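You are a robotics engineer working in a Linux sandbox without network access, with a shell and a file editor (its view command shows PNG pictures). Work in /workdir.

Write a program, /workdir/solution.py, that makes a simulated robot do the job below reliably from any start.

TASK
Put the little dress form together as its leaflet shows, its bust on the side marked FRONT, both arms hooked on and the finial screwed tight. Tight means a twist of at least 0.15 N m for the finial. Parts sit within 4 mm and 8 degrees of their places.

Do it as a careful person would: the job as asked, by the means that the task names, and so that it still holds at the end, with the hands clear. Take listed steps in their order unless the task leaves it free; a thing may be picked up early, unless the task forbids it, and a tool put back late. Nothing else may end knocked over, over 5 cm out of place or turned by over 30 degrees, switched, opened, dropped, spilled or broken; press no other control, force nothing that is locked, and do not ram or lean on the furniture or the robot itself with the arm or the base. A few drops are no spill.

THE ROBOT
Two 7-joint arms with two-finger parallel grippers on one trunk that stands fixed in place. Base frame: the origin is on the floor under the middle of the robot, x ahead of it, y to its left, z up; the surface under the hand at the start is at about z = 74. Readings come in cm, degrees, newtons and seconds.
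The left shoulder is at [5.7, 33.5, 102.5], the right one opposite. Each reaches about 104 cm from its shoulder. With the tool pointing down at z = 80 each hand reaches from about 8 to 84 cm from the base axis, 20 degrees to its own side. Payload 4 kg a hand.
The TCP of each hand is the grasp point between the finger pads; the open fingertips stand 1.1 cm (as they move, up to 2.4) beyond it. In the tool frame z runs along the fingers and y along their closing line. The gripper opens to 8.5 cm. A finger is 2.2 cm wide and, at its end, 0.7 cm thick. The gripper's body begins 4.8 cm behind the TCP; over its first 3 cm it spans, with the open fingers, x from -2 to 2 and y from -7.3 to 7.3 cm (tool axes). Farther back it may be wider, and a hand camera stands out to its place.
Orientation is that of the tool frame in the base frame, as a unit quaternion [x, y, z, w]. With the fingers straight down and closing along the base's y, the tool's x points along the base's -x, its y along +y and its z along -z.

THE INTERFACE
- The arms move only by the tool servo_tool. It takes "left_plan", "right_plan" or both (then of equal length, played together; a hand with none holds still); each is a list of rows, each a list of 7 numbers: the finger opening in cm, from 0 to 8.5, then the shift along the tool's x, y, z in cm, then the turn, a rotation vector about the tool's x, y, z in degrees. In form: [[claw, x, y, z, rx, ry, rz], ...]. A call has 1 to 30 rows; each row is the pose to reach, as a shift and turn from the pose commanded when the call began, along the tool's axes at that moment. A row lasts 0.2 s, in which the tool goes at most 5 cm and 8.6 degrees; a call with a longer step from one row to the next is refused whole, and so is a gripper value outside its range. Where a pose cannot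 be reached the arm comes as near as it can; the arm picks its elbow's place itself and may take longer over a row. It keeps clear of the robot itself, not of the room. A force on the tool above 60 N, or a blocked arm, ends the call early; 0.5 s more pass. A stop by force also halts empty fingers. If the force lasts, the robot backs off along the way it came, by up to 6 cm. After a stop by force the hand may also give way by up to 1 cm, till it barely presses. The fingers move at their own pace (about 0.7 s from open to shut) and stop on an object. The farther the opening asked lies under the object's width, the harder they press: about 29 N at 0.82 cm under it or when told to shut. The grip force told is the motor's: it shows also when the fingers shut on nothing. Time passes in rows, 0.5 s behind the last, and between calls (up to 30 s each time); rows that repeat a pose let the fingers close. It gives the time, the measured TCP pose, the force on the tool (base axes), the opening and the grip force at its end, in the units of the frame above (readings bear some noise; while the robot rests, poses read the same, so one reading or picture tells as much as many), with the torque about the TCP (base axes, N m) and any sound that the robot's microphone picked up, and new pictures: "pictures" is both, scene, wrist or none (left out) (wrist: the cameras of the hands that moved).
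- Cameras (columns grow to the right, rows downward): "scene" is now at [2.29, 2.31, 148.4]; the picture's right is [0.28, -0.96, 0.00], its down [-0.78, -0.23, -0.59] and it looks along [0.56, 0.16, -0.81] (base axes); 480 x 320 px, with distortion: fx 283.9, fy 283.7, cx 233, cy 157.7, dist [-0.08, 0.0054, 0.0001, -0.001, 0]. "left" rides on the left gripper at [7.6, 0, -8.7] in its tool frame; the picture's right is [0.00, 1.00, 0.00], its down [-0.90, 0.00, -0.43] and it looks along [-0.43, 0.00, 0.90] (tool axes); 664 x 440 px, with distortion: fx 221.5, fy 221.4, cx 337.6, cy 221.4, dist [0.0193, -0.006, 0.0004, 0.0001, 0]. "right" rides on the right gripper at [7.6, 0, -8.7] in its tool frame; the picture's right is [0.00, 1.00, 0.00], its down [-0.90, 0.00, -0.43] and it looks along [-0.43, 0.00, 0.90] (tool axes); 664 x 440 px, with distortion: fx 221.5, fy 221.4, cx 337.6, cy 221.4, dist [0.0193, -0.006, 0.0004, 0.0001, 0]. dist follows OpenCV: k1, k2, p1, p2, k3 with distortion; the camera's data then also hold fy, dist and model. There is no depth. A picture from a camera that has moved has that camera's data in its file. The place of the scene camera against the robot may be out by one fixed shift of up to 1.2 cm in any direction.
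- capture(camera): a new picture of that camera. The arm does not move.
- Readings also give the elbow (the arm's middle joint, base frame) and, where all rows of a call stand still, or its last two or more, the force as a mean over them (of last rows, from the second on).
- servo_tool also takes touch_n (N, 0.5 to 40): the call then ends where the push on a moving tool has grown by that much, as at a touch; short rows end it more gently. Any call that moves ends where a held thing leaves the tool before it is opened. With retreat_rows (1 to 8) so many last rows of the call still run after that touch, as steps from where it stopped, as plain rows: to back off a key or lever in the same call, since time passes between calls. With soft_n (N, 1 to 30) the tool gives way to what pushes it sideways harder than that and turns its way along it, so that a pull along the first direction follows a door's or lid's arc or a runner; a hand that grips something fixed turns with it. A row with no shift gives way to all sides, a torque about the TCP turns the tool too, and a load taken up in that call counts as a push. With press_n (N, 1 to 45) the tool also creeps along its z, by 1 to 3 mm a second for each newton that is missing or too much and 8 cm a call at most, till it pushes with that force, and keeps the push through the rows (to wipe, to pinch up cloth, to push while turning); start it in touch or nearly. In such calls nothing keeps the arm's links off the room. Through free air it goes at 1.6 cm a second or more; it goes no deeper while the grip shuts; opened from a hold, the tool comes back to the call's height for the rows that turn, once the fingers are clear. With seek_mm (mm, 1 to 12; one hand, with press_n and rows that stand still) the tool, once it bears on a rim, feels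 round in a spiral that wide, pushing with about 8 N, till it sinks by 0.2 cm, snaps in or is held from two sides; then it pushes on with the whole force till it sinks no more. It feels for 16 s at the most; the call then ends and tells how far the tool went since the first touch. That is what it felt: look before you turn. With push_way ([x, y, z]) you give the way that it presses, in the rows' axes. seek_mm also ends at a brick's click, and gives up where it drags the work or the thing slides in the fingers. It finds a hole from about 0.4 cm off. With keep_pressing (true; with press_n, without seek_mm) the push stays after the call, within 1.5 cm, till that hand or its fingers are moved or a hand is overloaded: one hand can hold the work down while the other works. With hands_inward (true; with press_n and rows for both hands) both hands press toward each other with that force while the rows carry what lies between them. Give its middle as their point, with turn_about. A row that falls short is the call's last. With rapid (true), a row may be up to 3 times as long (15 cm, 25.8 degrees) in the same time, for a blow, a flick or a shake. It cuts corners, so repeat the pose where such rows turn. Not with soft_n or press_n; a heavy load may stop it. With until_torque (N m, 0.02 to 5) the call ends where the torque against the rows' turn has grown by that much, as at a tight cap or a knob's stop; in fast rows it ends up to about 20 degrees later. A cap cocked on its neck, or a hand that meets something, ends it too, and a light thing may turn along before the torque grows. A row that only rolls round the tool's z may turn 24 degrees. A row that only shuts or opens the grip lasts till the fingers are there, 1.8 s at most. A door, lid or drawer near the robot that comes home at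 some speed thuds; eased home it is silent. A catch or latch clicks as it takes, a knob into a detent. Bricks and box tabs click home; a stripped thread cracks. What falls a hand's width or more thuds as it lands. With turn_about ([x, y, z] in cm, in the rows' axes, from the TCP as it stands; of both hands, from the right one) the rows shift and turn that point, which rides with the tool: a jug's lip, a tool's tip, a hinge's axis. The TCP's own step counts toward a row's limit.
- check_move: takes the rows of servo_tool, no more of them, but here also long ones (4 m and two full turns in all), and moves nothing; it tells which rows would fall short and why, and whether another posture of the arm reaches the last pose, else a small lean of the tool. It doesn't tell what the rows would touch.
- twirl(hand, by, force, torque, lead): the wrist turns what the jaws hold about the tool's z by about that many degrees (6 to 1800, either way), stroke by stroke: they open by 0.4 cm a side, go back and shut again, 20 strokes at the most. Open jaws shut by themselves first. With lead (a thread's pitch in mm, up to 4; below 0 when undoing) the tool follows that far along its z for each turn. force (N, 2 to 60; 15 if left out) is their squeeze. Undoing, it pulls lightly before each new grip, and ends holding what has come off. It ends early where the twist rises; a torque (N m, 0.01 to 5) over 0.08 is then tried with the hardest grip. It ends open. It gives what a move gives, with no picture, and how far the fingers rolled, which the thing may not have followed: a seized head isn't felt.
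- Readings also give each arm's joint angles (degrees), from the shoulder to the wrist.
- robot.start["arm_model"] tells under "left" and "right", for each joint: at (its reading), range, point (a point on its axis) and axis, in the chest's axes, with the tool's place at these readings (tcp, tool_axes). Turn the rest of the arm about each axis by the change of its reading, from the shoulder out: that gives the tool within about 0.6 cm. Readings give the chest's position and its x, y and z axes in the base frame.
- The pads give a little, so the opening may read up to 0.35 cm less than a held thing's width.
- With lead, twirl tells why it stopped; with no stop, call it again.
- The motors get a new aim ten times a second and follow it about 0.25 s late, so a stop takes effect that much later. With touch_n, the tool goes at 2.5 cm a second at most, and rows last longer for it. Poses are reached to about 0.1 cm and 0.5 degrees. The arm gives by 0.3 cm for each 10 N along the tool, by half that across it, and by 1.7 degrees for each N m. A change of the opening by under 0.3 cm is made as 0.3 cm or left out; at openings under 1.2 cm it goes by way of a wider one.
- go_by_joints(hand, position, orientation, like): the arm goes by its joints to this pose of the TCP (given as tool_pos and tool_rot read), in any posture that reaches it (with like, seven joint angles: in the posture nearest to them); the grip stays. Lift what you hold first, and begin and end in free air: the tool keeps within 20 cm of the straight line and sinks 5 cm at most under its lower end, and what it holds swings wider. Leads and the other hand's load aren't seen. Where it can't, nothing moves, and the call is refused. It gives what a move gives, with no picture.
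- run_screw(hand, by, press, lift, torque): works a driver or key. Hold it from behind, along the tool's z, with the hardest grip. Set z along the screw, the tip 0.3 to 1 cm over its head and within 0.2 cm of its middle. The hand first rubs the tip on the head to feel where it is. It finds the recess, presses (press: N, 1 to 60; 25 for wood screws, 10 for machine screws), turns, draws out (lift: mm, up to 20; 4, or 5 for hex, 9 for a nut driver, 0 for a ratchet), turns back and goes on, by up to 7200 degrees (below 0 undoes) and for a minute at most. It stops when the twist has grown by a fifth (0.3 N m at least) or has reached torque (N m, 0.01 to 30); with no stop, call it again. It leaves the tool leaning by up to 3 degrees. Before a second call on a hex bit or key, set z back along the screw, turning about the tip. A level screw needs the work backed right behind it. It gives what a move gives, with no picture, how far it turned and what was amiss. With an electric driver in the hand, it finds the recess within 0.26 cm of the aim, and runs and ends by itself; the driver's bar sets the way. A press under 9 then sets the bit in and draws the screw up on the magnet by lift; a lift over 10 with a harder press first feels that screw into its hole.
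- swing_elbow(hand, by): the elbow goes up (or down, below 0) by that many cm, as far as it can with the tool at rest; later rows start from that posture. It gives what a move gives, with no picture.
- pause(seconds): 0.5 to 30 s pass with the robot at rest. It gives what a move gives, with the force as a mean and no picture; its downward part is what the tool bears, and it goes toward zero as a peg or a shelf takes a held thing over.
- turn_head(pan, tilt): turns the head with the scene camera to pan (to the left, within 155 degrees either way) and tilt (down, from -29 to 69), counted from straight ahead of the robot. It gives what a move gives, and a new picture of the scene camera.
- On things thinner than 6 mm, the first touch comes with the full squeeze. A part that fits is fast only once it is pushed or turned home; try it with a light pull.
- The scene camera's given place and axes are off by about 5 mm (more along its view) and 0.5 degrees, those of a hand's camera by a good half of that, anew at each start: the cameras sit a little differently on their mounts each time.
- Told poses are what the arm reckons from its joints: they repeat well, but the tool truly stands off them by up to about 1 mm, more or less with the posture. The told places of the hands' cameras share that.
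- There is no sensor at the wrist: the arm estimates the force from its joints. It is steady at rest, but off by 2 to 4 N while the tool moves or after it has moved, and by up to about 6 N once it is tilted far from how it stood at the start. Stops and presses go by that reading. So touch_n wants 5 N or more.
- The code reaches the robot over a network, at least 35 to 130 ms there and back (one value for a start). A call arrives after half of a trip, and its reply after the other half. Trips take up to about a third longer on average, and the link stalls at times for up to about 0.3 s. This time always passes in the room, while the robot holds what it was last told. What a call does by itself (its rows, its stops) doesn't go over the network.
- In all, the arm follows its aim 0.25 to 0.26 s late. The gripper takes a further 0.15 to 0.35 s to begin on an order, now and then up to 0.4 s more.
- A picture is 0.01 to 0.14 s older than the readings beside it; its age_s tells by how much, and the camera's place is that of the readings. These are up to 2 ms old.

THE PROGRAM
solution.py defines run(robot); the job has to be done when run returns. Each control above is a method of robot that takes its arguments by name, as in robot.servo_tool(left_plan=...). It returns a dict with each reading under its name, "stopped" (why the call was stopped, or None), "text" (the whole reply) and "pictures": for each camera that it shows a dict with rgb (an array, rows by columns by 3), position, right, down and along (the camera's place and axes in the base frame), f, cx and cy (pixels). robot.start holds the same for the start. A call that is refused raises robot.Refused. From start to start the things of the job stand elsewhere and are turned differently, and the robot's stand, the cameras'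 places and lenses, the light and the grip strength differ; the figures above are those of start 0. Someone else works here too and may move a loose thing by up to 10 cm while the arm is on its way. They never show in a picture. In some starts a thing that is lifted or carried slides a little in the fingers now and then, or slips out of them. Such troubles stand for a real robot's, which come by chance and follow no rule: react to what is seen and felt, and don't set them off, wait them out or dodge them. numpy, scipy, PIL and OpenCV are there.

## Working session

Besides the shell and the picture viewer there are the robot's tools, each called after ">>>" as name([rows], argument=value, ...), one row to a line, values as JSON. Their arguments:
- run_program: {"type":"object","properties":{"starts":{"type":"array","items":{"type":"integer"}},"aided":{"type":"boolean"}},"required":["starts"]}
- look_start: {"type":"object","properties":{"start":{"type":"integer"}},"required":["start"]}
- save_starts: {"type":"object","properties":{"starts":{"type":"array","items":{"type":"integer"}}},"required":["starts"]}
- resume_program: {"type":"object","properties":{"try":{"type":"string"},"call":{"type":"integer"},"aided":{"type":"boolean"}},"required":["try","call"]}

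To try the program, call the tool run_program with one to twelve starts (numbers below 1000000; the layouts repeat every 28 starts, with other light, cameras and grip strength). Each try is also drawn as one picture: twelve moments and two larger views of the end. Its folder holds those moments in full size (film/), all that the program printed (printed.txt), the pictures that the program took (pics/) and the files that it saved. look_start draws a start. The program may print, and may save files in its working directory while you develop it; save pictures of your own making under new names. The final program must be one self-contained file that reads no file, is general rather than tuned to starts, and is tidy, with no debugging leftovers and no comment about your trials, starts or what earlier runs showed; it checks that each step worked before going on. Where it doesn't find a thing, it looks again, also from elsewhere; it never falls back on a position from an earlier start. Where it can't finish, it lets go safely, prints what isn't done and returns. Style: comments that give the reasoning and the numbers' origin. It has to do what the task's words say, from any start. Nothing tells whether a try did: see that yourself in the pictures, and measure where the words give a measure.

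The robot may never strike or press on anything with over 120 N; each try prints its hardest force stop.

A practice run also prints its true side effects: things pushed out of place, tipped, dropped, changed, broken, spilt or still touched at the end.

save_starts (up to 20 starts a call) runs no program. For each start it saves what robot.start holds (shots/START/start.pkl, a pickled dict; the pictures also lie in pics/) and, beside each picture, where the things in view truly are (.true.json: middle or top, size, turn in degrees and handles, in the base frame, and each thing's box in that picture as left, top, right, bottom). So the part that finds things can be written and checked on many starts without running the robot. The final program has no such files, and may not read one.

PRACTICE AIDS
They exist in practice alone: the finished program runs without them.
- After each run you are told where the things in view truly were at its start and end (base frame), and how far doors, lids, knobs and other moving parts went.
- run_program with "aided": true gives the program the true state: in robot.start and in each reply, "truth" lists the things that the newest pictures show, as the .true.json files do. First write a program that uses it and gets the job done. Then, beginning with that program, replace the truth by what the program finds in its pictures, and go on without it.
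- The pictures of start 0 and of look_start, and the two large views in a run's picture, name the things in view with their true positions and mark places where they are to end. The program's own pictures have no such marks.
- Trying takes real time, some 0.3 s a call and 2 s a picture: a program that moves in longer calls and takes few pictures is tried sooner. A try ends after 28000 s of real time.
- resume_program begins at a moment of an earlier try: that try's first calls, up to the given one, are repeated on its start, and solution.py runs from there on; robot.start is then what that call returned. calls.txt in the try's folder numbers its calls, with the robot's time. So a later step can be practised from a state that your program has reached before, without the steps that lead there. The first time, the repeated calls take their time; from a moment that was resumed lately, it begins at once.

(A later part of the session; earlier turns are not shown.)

View /workdir/pics/m0.png

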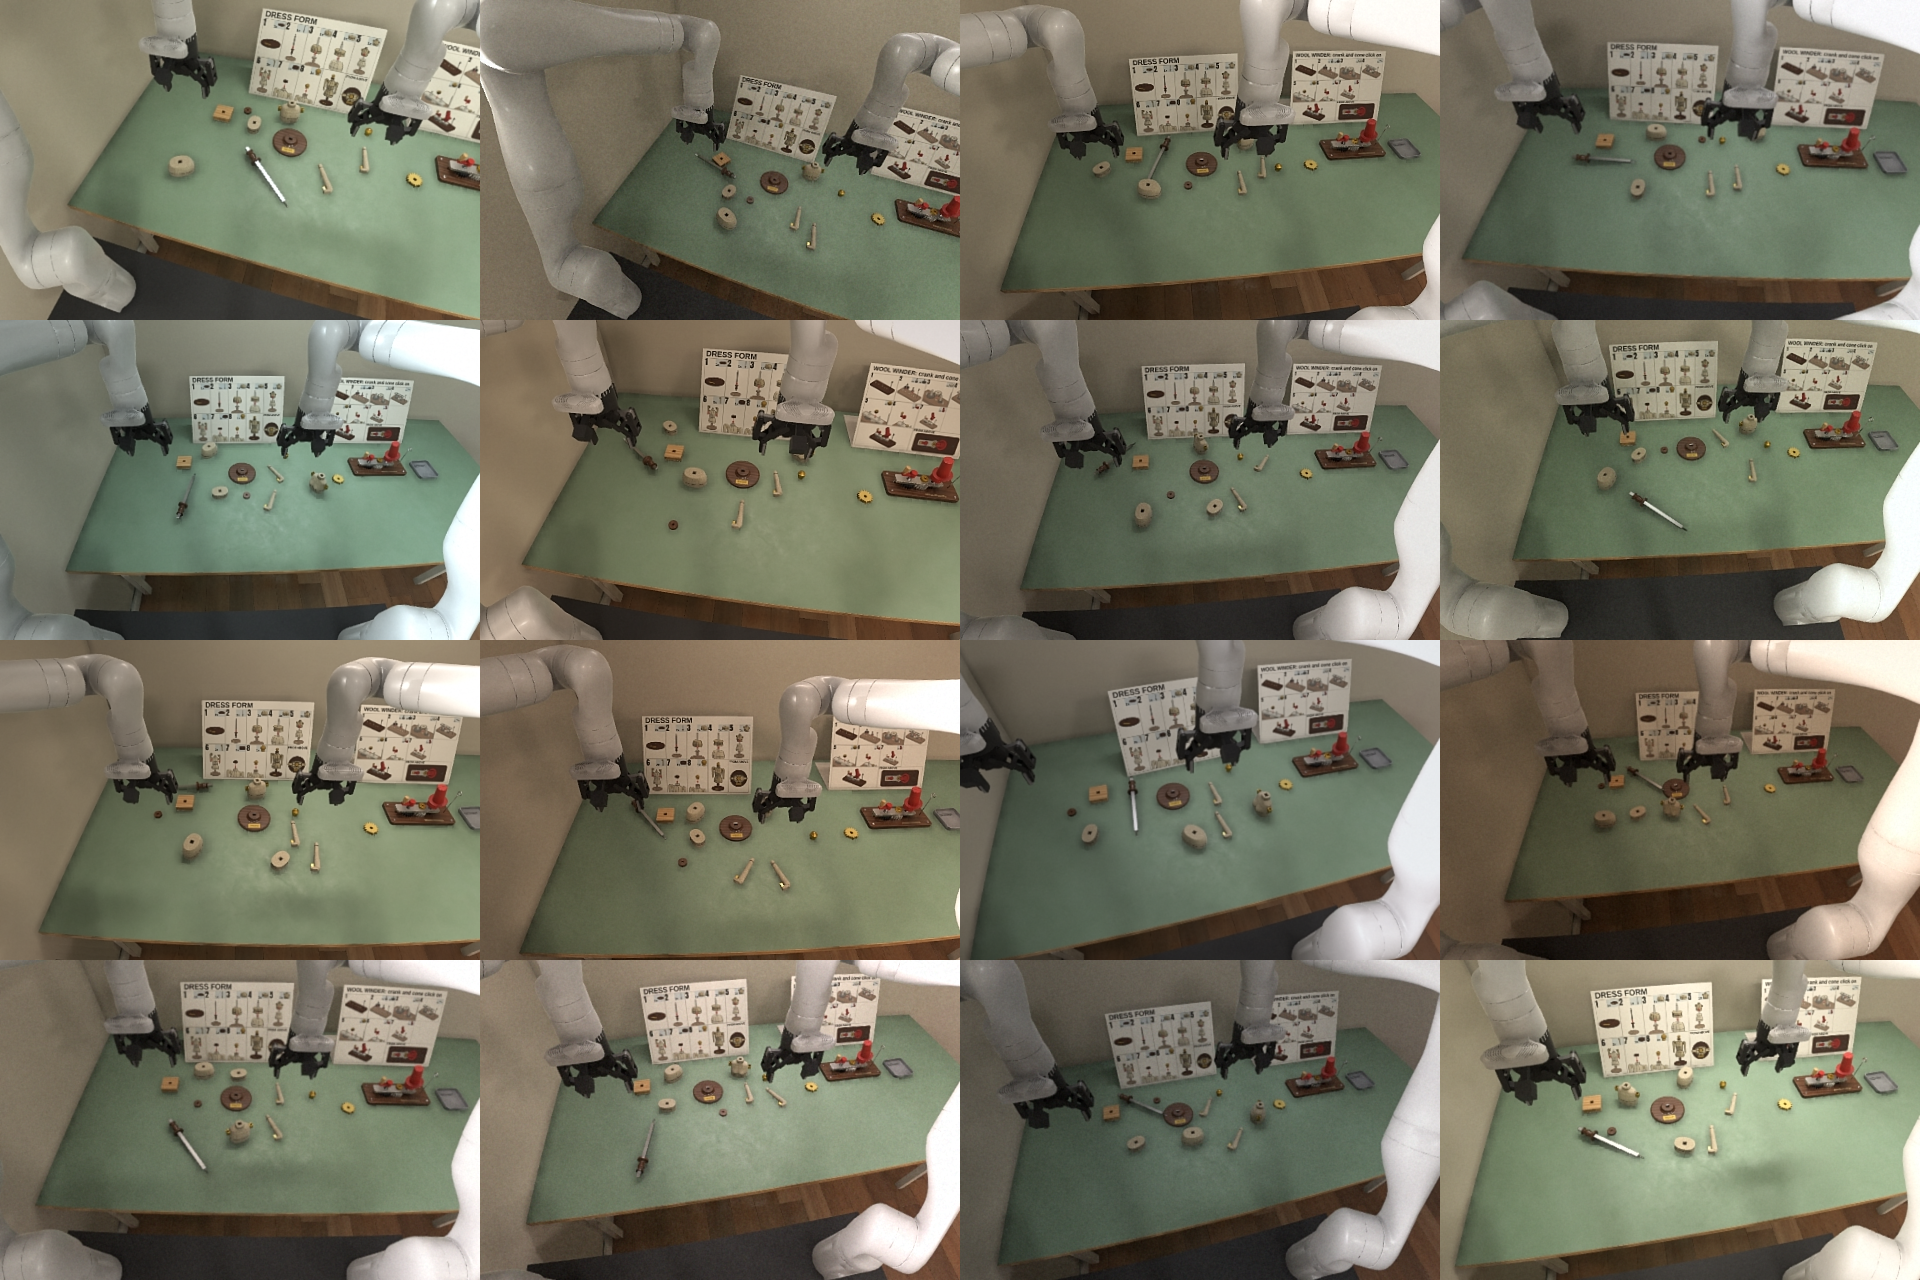

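```bash
cd /workdir; mkdir -p dev; cat > dev/base.py <<'E'
import numpy as np, cv2, pickle
from scipy.spatial.transform import Rotation as Rot
def unit(v):
    v=np.asarray(v,float); return v/np.linalg.norm(v)
def frame(z,y):
    z=unit(z); y=np.asarray(y,float); y=unit(y-z*(y@z)); return np.column_stack([np.cross(y,z),y,z])
def rz(a): return Rot.from_euler('z',a,degrees=True).as_matrix()
def ry(a): return Rot.from_euler('y',a,degrees=True).as_matrix()
def rx(a): return Rot.from_euler('x',a,degrees=True).as_matrix()
DOWN=frame([0,0,-1],[0,1,0])
class Bot:
    def __init__(s,robot):
        s.r=robot; s.last=robot.start; s.claw={h:robot.start[h+'_grip_width'] for h in('left','right')}; s.shots=[]
        s.claw={h:min(8.5,c) for h,c in s.claw.items()}
    def pose(s,h): return np.array(s.last[h+'_tool_pos']),Rot.from_quat(s.last[h+'_tool_rot']).as_matrix()
    def go(s,h,p,R=None,claw=None,step=4.0,turn=8.0,**kw):
        p0,R0=s.pose(h); p=np.asarray(p,float)
        if R is None: R=R0
        if claw is not None: s.claw[h]=claw
        d=R0.T@(p-p0); w=Rot.from_matrix(R0.T@R).as_rotvec(degrees=True)
        n=max(1,int(np.ceil(max(np.linalg.norm(d)/step,np.linalg.norm(w)/turn))))
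        if n>30:
            s.go(h,(p+p0)/2,R0@Rot.from_rotvec(w/2,degrees=True).as_matrix(),None,step,turn,**kw)
            return s.go(h,p,R,None,step,turn,**kw)
        rows=[[s.claw[h],*(d*k/n),*(w*k/n)] for k in range(1,n+1)]
        rows=[[float(x) for x in r] for r in rows]
        s.last=s.r.servo_tool(**{h+'_plan':rows},pictures='none',**kw)
        p1,R1=s.pose(h)
        print(h,'go',np.round(p,2),'->',p1,'ang',round(np.degrees(Rot.from_matrix(R1.T@R).magnitude()),2),s.last['stopped'],s.last[h+'_wrist_force'],s.last[h+'_joint angles'])
        return s.last
    def snap(s,c,tag=''):
        r=s.r.capture(camera=c); p=r['pictures'][c]
        s.shots.append(dict(p,tag=tag,cam=c,truth=r.get('truth')))
        return p
    def save(s): pickle.dump(s.shots,open('shots.pkl','wb'))
CAMP=np.array([7.6,0,-8.7]); CAMA=unit([-0.43,0,0.9])
def look_pose(target,dist,elev,az):
    """camera looks at target from dist, its line of sight elev below level, heading az"""
    R=rz(az)@ry(-(90-elev-25.5))@DOWN
    a=R@CAMA
    return np.asarray(target)-a*dist-R@CAMP,R
E
cat dev/base.py > solution.py; cat >> solution.py <<'E'
def run(robot):
    b=Bot(robot)
    print(robot.start.keys())
    b.go('right',[45,-30,105],DOWN)
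    b.go('left',[45,20,105],DOWN)
    for tgt,d,e in (([90,0,88],30,25),([90,8,92],20,25),([90,-8,92],20,25)):
        p,R=look_pose(tgt,d,e,0); 
        p=p+[0,0,3]
        b.go('left',p,R); b.snap('left')
    b.go('left',[50,20,105],DOWN)
    r=robot.turn_head(pan=0,tilt=35)
    print(r['text'])
    b.save()
E
```

```text
(no output)
```

>>> run_program(starts=[12], aided=true)

```text
start 12: the program ran to its end; ended at 14 s after 10 calls; force stops 0; side effects: none; picture: runs/004_start12/film.png
truly, at the start (base frame, cm): square pole middle [43.4, 15.4, 75.3], turned -52.0 degrees; hip section middle [76.0, 12.6, 76.3], turned -81.0 degrees; waist section middle [74.6, -0.9, 75.3], turned -77.0 degrees; bust section middle [47.8, -1.1, 78.0], turned 110.0 degrees; padded arm middle [51.0, -12.4, 74.7], turned -66.0 degrees; padded arm middle [66.1, -15.6, 74.7], turned -84.0 degrees; neck cap middle [60.9, 13.8, 74.5], turned -131.0 degrees; finial middle [65.0, -28.1, 75.4], turned 154.0 degrees; dress form foot middle [63.5, 0.0, 75.3], turned -90.0 degrees; pole holder middle [69.5, 25.0, 75.1], turned -90.0 degrees; broken gear middle [59.5, -40.5, 74.6], turned -90.0 degrees; crank middle [66.5, -54.2, 81.7], turned -90.0 degrees
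truly, at the end (base frame, cm): square pole middle [43.4, 15.4, 75.3], turned -52.0 degrees; hip section middle [76.0, 12.6, 76.3], turned -81.0 degrees; waist section middle [74.6, -0.9, 75.3], turned -77.0 degrees; bust section middle [47.8, -1.1, 78.0], turned 110.0 degrees; padded arm middle [51.0, -12.4, 74.7], turned -66.0 degrees; padded arm middle [66.1, -15.6, 74.7], turned -84.0 degrees; neck cap middle [60.9, 13.8, 74.5], turned -131.0 degrees; finial middle [65.0, -28.1, 75.4], turned 154.0 degrees; broken gear middle [59.5, -40.5, 74.6], turned -90.0 degrees; pole holder middle [69.5, 25.0, 75.1], turned -90.0 degrees; dress form foot middle [63.5, 0.0, 75.3], turned -90.0 degrees; crank middle [66.5, -54.2, 81.7], turned -90.0 degrees; drive gear middle [66.5, -55.5, 78.3], turned -90.0 degrees
dict_keys(['stopped', 'text', 'time_s', 'left_tool_pos', 'left_tool_rot', 'left_wrist_force', 'left_wrist_torque', 'left_grip_width', 'left_grasp_force', 'left_joint angles', 'left_elbow', 'right_tool_pos', 'right_tool_rot', 'right_wrist_force', 'right_wrist_torque', 'right_grip_width', 'right_grasp_force', 'right_joint angles', 'right_elbow', 'chest position', 'chest axes', 'head pan, tilt', 'truth', 'pictures', 'arm_model'])
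right go [ 45. -30. 105.] -> [ 44.97 -29.95 105.06] ang 0.49 None [-0.6, 1.6, 0.1] [-30.4, 16.6, -45.4, 91.4, 11.8, 76.7, 163.5]
left go [ 45.  20. 105.] -> [ 44.96  20.02 104.99] ang 0.26 None [-0.2, 0.4, 0.7] [-16.8, 21.0, -49.9, 87.9, 16.4, 78.6, 145.5]
left go [ 74.2    0.   101.78] -> [ 7.4270e+01 -1.0000e-02  1.0172e+02] ang 0.61 None [0.7, -1.6, 2.8] [20.9, 45.9, -29.6, 60.7, 55.5, 54.7, 118.5]
left go [ 83.27   8.   101.56] -> [ 83.23   7.98 101.6 ] ang 0.38 None [1.6, -0.7, 2.7] [12.0, 52.1, -31.8, 49.5, 52.7, 53.0, 133.3]
left go [ 83.27  -8.   101.56] -> [ 83.16  -6.95 101.61] ang 0.35 None [-0.7, 0.6, 4.9] [34.3, 71.5, -29.2, 2.2, 51.4, 73.6, 144.7]
left go [ 50.  20. 105.] -> [ 50.07  20.09 105.03] ang 0.36 None [-0.1, -1.2, -0.2] [-11.1, 26.7, -43.8, 78.7, 18.3, 81.7, 148.1]
time_s: 14.0
left_tool_pos: [50.03, 20.02, 105.01]
left_tool_rot: [0.003, 1.0, -0.001, 0.0]
left_wrist_force: [-0.7, -1.1, -0.4]
left_wrist_torque: [0.14, -0.2, -0.06]
left_grip_width: 8.53
left_grasp_force: 0.0
left_joint angles: [-11.0, 26.7, -43.8, 78.7, 18.3, 81.7, 148.0]
left_elbow: [24.1, 37.21, 140.31]
right_tool_pos: [44.99, -29.99, 105.02]
right_tool_rot: [0.0, 1.0, 0.002, 0.001]
right_wrist_force: [-2.3, 1.3, -0.5]
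right_wrist_torque: [-0.11, -0.18, 0.0]
right_grip_width: 8.53
right_grasp_force: 0.0
right_joint angles: [-30.1, 16.8, -45.3, 91.3, 12.0, 76.9, 163.3]
right_elbow: [15.79, -39.49, 142.89]
chest position: [0.0, -0.01, 102.48]
chest axes: [[1.0, 0.0, 0.0], [0.0, 1.0, 0.0], [0.0, 0.0, 1.0]]
head pan, tilt: [0.0, 35.0]
```

```bash
cd /workdir; ls -R runs/004_start12; cat runs/004_start12/calls.txt; python3 - <<'E'
import pickle,cv2,numpy as np
S=pickle.load(open('runs/004_start12/shots.pkl','rb'))
for i,s in enumerate(S):
    cv2.imwrite(f'pics/leaf{i}.png',cv2.resize(s['rgb'][::-1,::-1,::-1],None,fx=2.2,fy=2.2,interpolation=cv2.INTER_CUBIC))
E
```

```text
runs/004_start12:
calls.txt
film
film.png
pics
printed.txt
shots.pkl
solution.py

runs/004_start12/film:
00_0s.png
01_0s.png
02_5s.png
03_5s.png
04_5s.png
05_13s.png
06_13s.png
07_14s.png
08_14s.png
09_14s.png
10_14s.png
11_14s.png

runs/004_start12/pics:
000_left.json
000_left.png
000_right.json
000_right.png
000_scene.json
000_scene.png
005_left.json
005_left.png
007_left.json
007_left.png
009_left.json
009_left.png
012_scene.json
012_scene.png
1 1.7 s servo_tool
2 2.8 s servo_tool
3 5.2 s servo_tool
4 5.3 s capture
5 6.9 s servo_tool
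6 7.1 s capture
7 8.9 s servo_tool
8 9.0 s capture
9 12.6 s servo_tool
10 14.0 s turn_head
```

View /workdir/pics/leaf0.png

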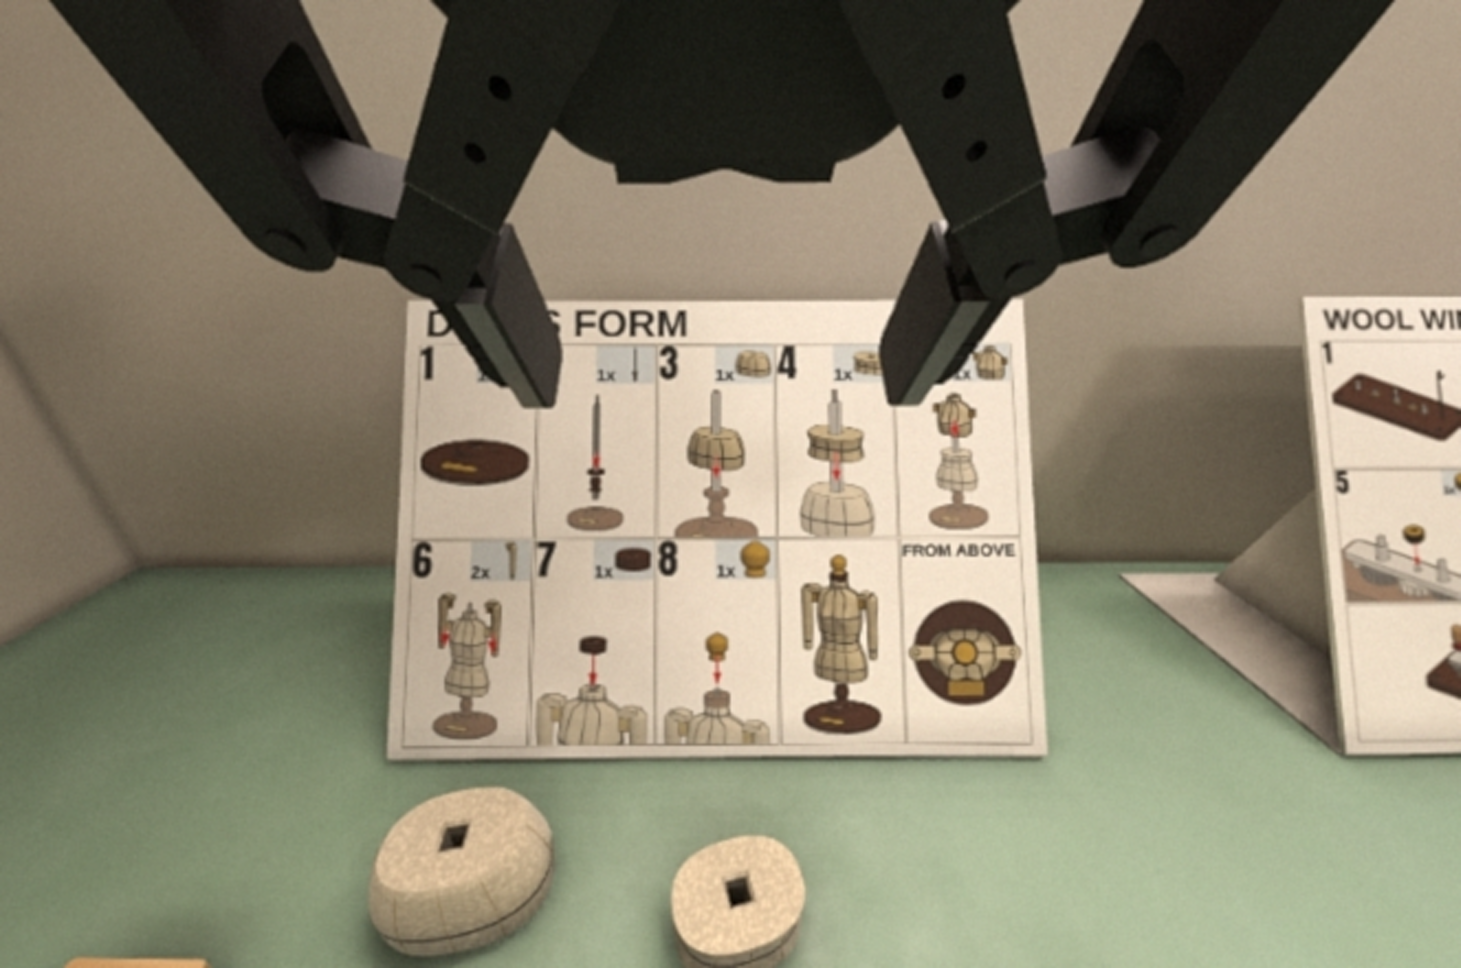

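```bash
cd /workdir; cat dev/base.py > solution.py; cat >> solution.py <<'E'
def run(robot):
    b=Bot(robot)
    T={}
    for t in robot.start['truth']['things'] if isinstance(robot.start['truth'],dict) else robot.start['truth']:
        T.setdefault(t['name'],[]).append(t)
    print(robot.start['truth'])
    def views(h,name,c,d,els,azs):
        for e,a in zip(els,azs):
            p,R=look_pose(c,d,e,a)
            # keep the fingertips well above everything
            lo=min((p+R@[x,y,z])[2] for x,y,z in ((1.1,5,2.4),(-1.1,5,2.4),(1.1,-5,2.4),(11,0,-8.7)))
            print(name,e,a,'low',lo)
            if lo<83: p=p+[0,0,83-lo]
            b.go(h,p,R); b.snap(h,name)
    b.go('left',[45,35,105],DOWN)
    for nm,i in (('finial',0),('padded arm',0),('padded arm',1),('bust section',0),('dress form foot',0)):
        c=np.array(T[nm][i]['centre'])
        views('right',nm,c,13,(88,55,55,55),(0,0,60,-60))
        p,R=b.pose('right'); b.go('right',[p[0],p[1],92],DOWN)
    b.go('right',[45,-30,105],DOWN)
    c=np.array(T['square pole'][0]['centre']); y=np.radians(T['square pole'][0]['yaw']); ax=np.array([np.sin(y),-np.cos(y),0])
    for nm,c in (('pole1',c+ax*8),('pole2',c-ax*8)):
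        views('left',nm,c,13,(88,55,55),(0,40,-50))
    for nm,i in (('neck cap',0),('hip section',0),('waist section',0),('pole holder',0)):
        c=np.array(T[nm][i]['centre'])
        views('left',nm,c,13,(88,55,55),(0,0,-60))
        p,R=b.pose('left'); b.go('left',[p[0],p[1],92],DOWN)
    b.save()
E
```

```text
(no output)
```

>>> run_program(starts=[12], aided=true)

```text
start 12: the program ran to its end; ended at 119 s after 87 calls; force stops 0; side effects: none; picture: runs/005_start12/film.png
truly, at the start (base frame, cm): square pole middle [43.4, 15.4, 75.3], turned -52.0 degrees; hip section middle [76.0, 12.6, 76.3], turned -81.0 degrees; waist section middle [74.6, -0.9, 75.3], turned -77.0 degrees; bust section middle [47.8, -1.1, 78.0], turned 110.0 degrees; padded arm middle [51.0, -12.4, 74.7], turned -66.0 degrees; padded arm middle [66.1, -15.6, 74.7], turned -84.0 degrees; neck cap middle [60.9, 13.8, 74.5], turned -131.0 degrees; finial middle [65.0, -28.1, 75.4], turned 154.0 degrees; dress form foot middle [63.5, 0.0, 75.3], turned -90.0 degrees; pole holder middle [69.5, 25.0, 75.1], turned -90.0 degrees; broken gear middle [59.5, -40.5, 74.6], turned -90.0 degrees; crank middle [66.5, -54.2, 81.7], turned -90.0 degrees
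truly, at the end (base frame, cm): square pole middle [43.4, 15.4, 75.3], turned -52.0 degrees; hip section middle [76.0, 12.6, 76.3], turned -81.0 degrees; waist section middle [74.6, -0.9, 75.3], turned -77.0 degrees; bust section middle [47.8, -1.1, 78.0], turned 110.0 degrees; padded arm middle [51.0, -12.4, 74.7], turned -66.0 degrees; padded arm middle [66.1, -15.6, 74.7], turned -84.0 degrees; neck cap middle [60.9, 13.8, 74.5], turned -131.0 degrees; finial middle [65.0, -28.1, 75.4], turned 154.0 degrees; pole holder middle [69.5, 25.0, 75.1], turned -90.0 degrees; dress form foot middle [63.5, 0.0, 75.3], turned -90.0 degrees; dress form leaflet middle [92.4, 0.0, 87.3], turned -90.0 degrees; broken gear middle [59.5, -40.5, 74.6], turned -90.0 degrees; crank middle [66.5, -54.2, 81.7], turned -90.0 degrees; drive gear middle [66.5, -55.5, 78.3], turned -90.0 degrees
329783082688
left go [63.94 13.8  85.64] -> [63.71 13.9  85.59] ang 0.88 None [-1.9, -2.7, -0.5] [13.2, 79.1, -41.9, 7.8, 33.2, 116.8, 160.1]
neck cap 55 0 low 75.2691418389971
left go [62.37 13.8  85.55] -> [62.32 13.84 85.59] ang 0.25 None [0.5, -1.8, 2.3] [-0.3, 49.1, -39.1, 79.8, 40.3, 55.8, 131.9]
neck cap 55 -60 low 75.2691418389971
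left go [61.63 12.53 85.55] -> [61.7  12.44 85.56] ang 0.23 None [-1.1, -0.8, 2.0] [-13.3, 85.2, -105.8, 77.1, 89.3, 97.1, 175.4]
left go [61.7  12.44 92.  ] -> [61.64 12.31 92.06] ang 0.2 None [1.1, -0.9, 0.8] [-6.0, 71.7, -93.3, 61.9, 75.3, 101.3, 122.2]
hip section 88 0 low 75.64329783082688
left go [79.04 12.6  85.64] -> [69.09 12.52 89.22] ang 13.74 None [-0.1, 0.2, 1.1] [15.3, 77.2, -83.9, 4.9, 79.2, 111.4, 158.7]
hip section 55 0 low 77.0691418389971
left go [77.47 12.6  85.55] -> [77.43 12.67 85.52] ang 0.27 None [0.2, -1.7, 1.2] [4.8, 77.6, -80.7, 30.4, 81.2, 88.4, 145.0]
hip section 55 -60 low 77.0691418389971
left go [76.73 11.33 85.55] -> [77.07 11.91 85.51] ang 29.63 None [-0.3, -1.1, 2.9] [2.7, 81.7, -98.4, 32.2, 93.4, 91.9, 175.1]
left go [77.07 11.91 92.  ] -> [76.99 12.04 88.88] ang 15.03 None [-0.1, -2.4, 3.2] [16.8, 77.8, -121.3, 2.4, 120.5, 98.7, 175.2]
waist section 88 0 low 74.64329783082688
left go [77.64 -0.9  85.64] -> [76.98 12.03 88.88] ang 31.49 None [-0.2, -2.4, 3.3] [16.8, 77.8, -121.3, 2.4, 120.5, 98.7, 175.2]
waist section 55 0 low 76.0691418389971
left go [76.07 -0.9  85.55] -> [76.06  2.4  86.32] ang 3.53 None [1.0, -1.5, 2.5] [25.7, 79.9, -122.0, 1.8, 125.3, 93.1, 156.6]
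waist section 55 -60 low 76.0691418389971
left go [75.33 -2.17 85.55] -> [75.55  0.5  85.9 ] ang 31.64 None [0.4, -0.8, 4.1] [20.1, 81.3, -103.3, 13.7, 101.6, 91.9, 174.7]
left go [75.55  0.5  92.  ] -> [75.47  0.53 86.49] ang 27.22 None [2.2, 0.2, 1.6] [22.8, 80.2, -102.8, 7.3, 101.6, 92.4, 175.8]
pole holder 88 0 low 74.44329783082688
left go [72.54 25.   85.64] -> [75.2   2.   86.39] ang 39.14 None [0.2, 0.0, 3.0] [21.8, 80.2, -102.4, 7.3, 100.9, 93.9, 175.2]
pole holder 55 0 low 75.8691418389971
left go [70.97 25.   85.55] -> [70.88 25.06 85.49] ang 0.41 None [-0.7, -1.5, 2.2] [-18.1, 85.3, -105.8, 65.0, 99.2, 99.5, 134.1]
pole holder 55 -60 low 75.8691418389971
left go [70.23 23.73 85.55] -> [70.45 24.25 85.53] ang 20.99 None [-0.4, 0.0, 1.4] [-19.1, 85.4, -106.5, 62.8, 94.3, 97.8, 175.3]
left go [70.45 24.25 92.  ] -> [70.4  24.23 92.12] ang 0.26 None [1.7, -1.2, 0.5] [-10.3, 75.1, -97.2, 43.3, 84.7, 105.5, 145.3]
```

```bash
cd /workdir; head -c 2500 runs/005_start12/printed.txt; cat > dev/mont.py <<'E'
import pickle,cv2,numpy as np,sys
def montage(ims,cols,path):
    h=max(i.shape[0] for i in ims); w=max(i.shape[1] for i in ims)
    rows=(len(ims)+cols-1)//cols
    M=np.zeros((rows*h,cols*w,3),np.uint8)
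    for k,i in enumerate(ims):
        if i.ndim==2: i=np.dstack([i]*3)
        M[(k//cols)*h:(k//cols)*h+i.shape[0],(k%cols)*w:(k%cols)*w+i.shape[1]]=i
    cv2.imwrite(path,M[:,:,::-1])
def label(im,t):
    im=np.ascontiguousarray(im); cv2.putText(im,str(t),(4,16),0,0.55,(255,255,0),1,cv2.LINE_AA); return im
E
python3 - <<'E'
import sys; sys.path.insert(0,'dev')
from mont import *
S=pickle.load(open('runs/005_start12/shots.pkl','rb'))
ims=[label(cv2.resize(s['rgb'][::-1,::-1][110:350,200:460],None,fx=1.8,fy=1.8,interpolation=cv2.INTER_CUBIC),f"{i} {s['tag']}") for i,s in enumerate(S)]
montage(ims[:12],4,'pics/a.png'); montage(ims[12:24],4,'pics/b.png'); montage(ims[24:],4,'pics/c.png')
E
```

```text
[{'name': 'square pole', 'centre': [43.4, 15.4, 75.3], 'size': [3.6, 3.6, 23.2], 'yaw': -52.0, 'tilt': 95, 'foot_top_z': [72.5, 78.1]}, {'name': 'hip section', 'centre': [76.0, 12.6, 76.3], 'size': [8.2, 5.4, 4.6], 'yaw': -81.0, 'tilt': 0, 'foot_top_z': [74.0, 78.6]}, {'name': 'waist section', 'centre': [74.6, -0.9, 75.3], 'size': [6.4, 4.5, 2.6], 'yaw': -77.0, 'tilt': 0, 'foot_top_z': [74.0, 76.6]}, {'name': 'bust section', 'centre': [47.8, -1.1, 78.0], 'size': [8.9, 5.6, 8.0], 'yaw': 110.0, 'tilt': 0, 'foot_top_z': [74.0, 82.0]}, {'name': 'padded arm', 'centre': [51.0, -12.4, 74.7], 'size': [2.9, 1.8, 10.3], 'yaw': -66.0, 'tilt': 88, 'foot_top_z': [73.5, 76.0]}, {'name': 'padded arm', 'centre': [66.1, -15.6, 74.7], 'size': [2.9, 1.8, 10.3], 'yaw': -84.0, 'tilt': 88, 'foot_top_z': [73.5, 76.0]}, {'name': 'neck cap', 'centre': [60.9, 13.8, 74.5], 'size': [2.9, 2.9, 1.0], 'yaw': -131.0, 'tilt': 0, 'foot_top_z': [74.0, 75.0]}, {'name': 'finial', 'centre': [65.0, -28.1, 75.4], 'size': [2.5, 2.5, 2.9], 'yaw': 154.0, 'tilt': 0, 'foot_top_z': [74.0, 76.9]}, {'name': 'dress form foot',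 'centre': [63.5, 0.0, 75.3], 'size': [11.6, 11.6, 2.6], 'yaw': -90.0, 'tilt': 0, 'foot_top_z': [74.0, 76.6]}, {'name': 'pole holder', 'centre': [69.5, 25.0, 75.1], 'size': [6.0, 6.0, 2.2], 'yaw': -90.0, 'tilt': 0, 'foot_top_z': [74.0, 76.2]}, {'name': 'broken gear', 'centre': [59.5, -40.5, 74.6], 'size': [4.9, 5.0, 1.2], 'yaw': -90.0, 'tilt': 0, 'foot_top_z': [74.0, 75.2]}, {'name': 'crank', 'centre': [66.5, -54.2, 81.7], 'size': [4.9, 2.2, 3.8], 'yaw': -90.0, 'tilt': 0, 'foot_top_z': [79.8, 83.6]}]
left go [ 45.  35. 105.] -> [ 44.98  35.02 104.97] ang 0.2 None [-1.8, -1.7, 2.3] [-40.3, 17.7, -49.6, 91.4, 13.6, 77.1, 169.1]
finial 88 0 low 74.74329783082689
right go [ 68.04 -28.1   85.64] -> [ 66.62 -27.03  86.82] ang 2.19 None [-2.5, 2.2, 1.2] [3.0, 77.5, -31.4, 7.5, 27.8, 117.3, 172.1]
finial 55 0 low 76.1691418389971
right go [ 66.47 -28.1   85.55] -> [ 66.44 -27.99  85.65] ang 0.16 None [-0.3, 3.1, -1.2] [-17.8, 52.3, -45.8, 77.5, 44.3, 58.1, 145.1]
finial 55 60 low 76.1691418389971
right go [ 65.73 -26.83  85.55] -> [ 65.93 -27.18  85.46] ang 15.76 None [-0.3, 1.0, 0.8] [-26.9, 86.4, -107.6, 75.4, 91.6, 98.4, 175.5]
finial 55 -60 low 76.1691418389971
right go [ 65.73 -29.37  85.55] -> [ 65.71 -29.31  85.63] ang 0.17 None [-0.3, 1.7, -0.2] [-21.6, 78.2, -93.5, 71.8, 88.9, 100.3, 70.1]
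right go [ 65.71 -29.31  92.  ] -> [ 65.75 -29.34  92.01] ang 0.32 None [-1.9, 1.2, -0.3] [-2
```

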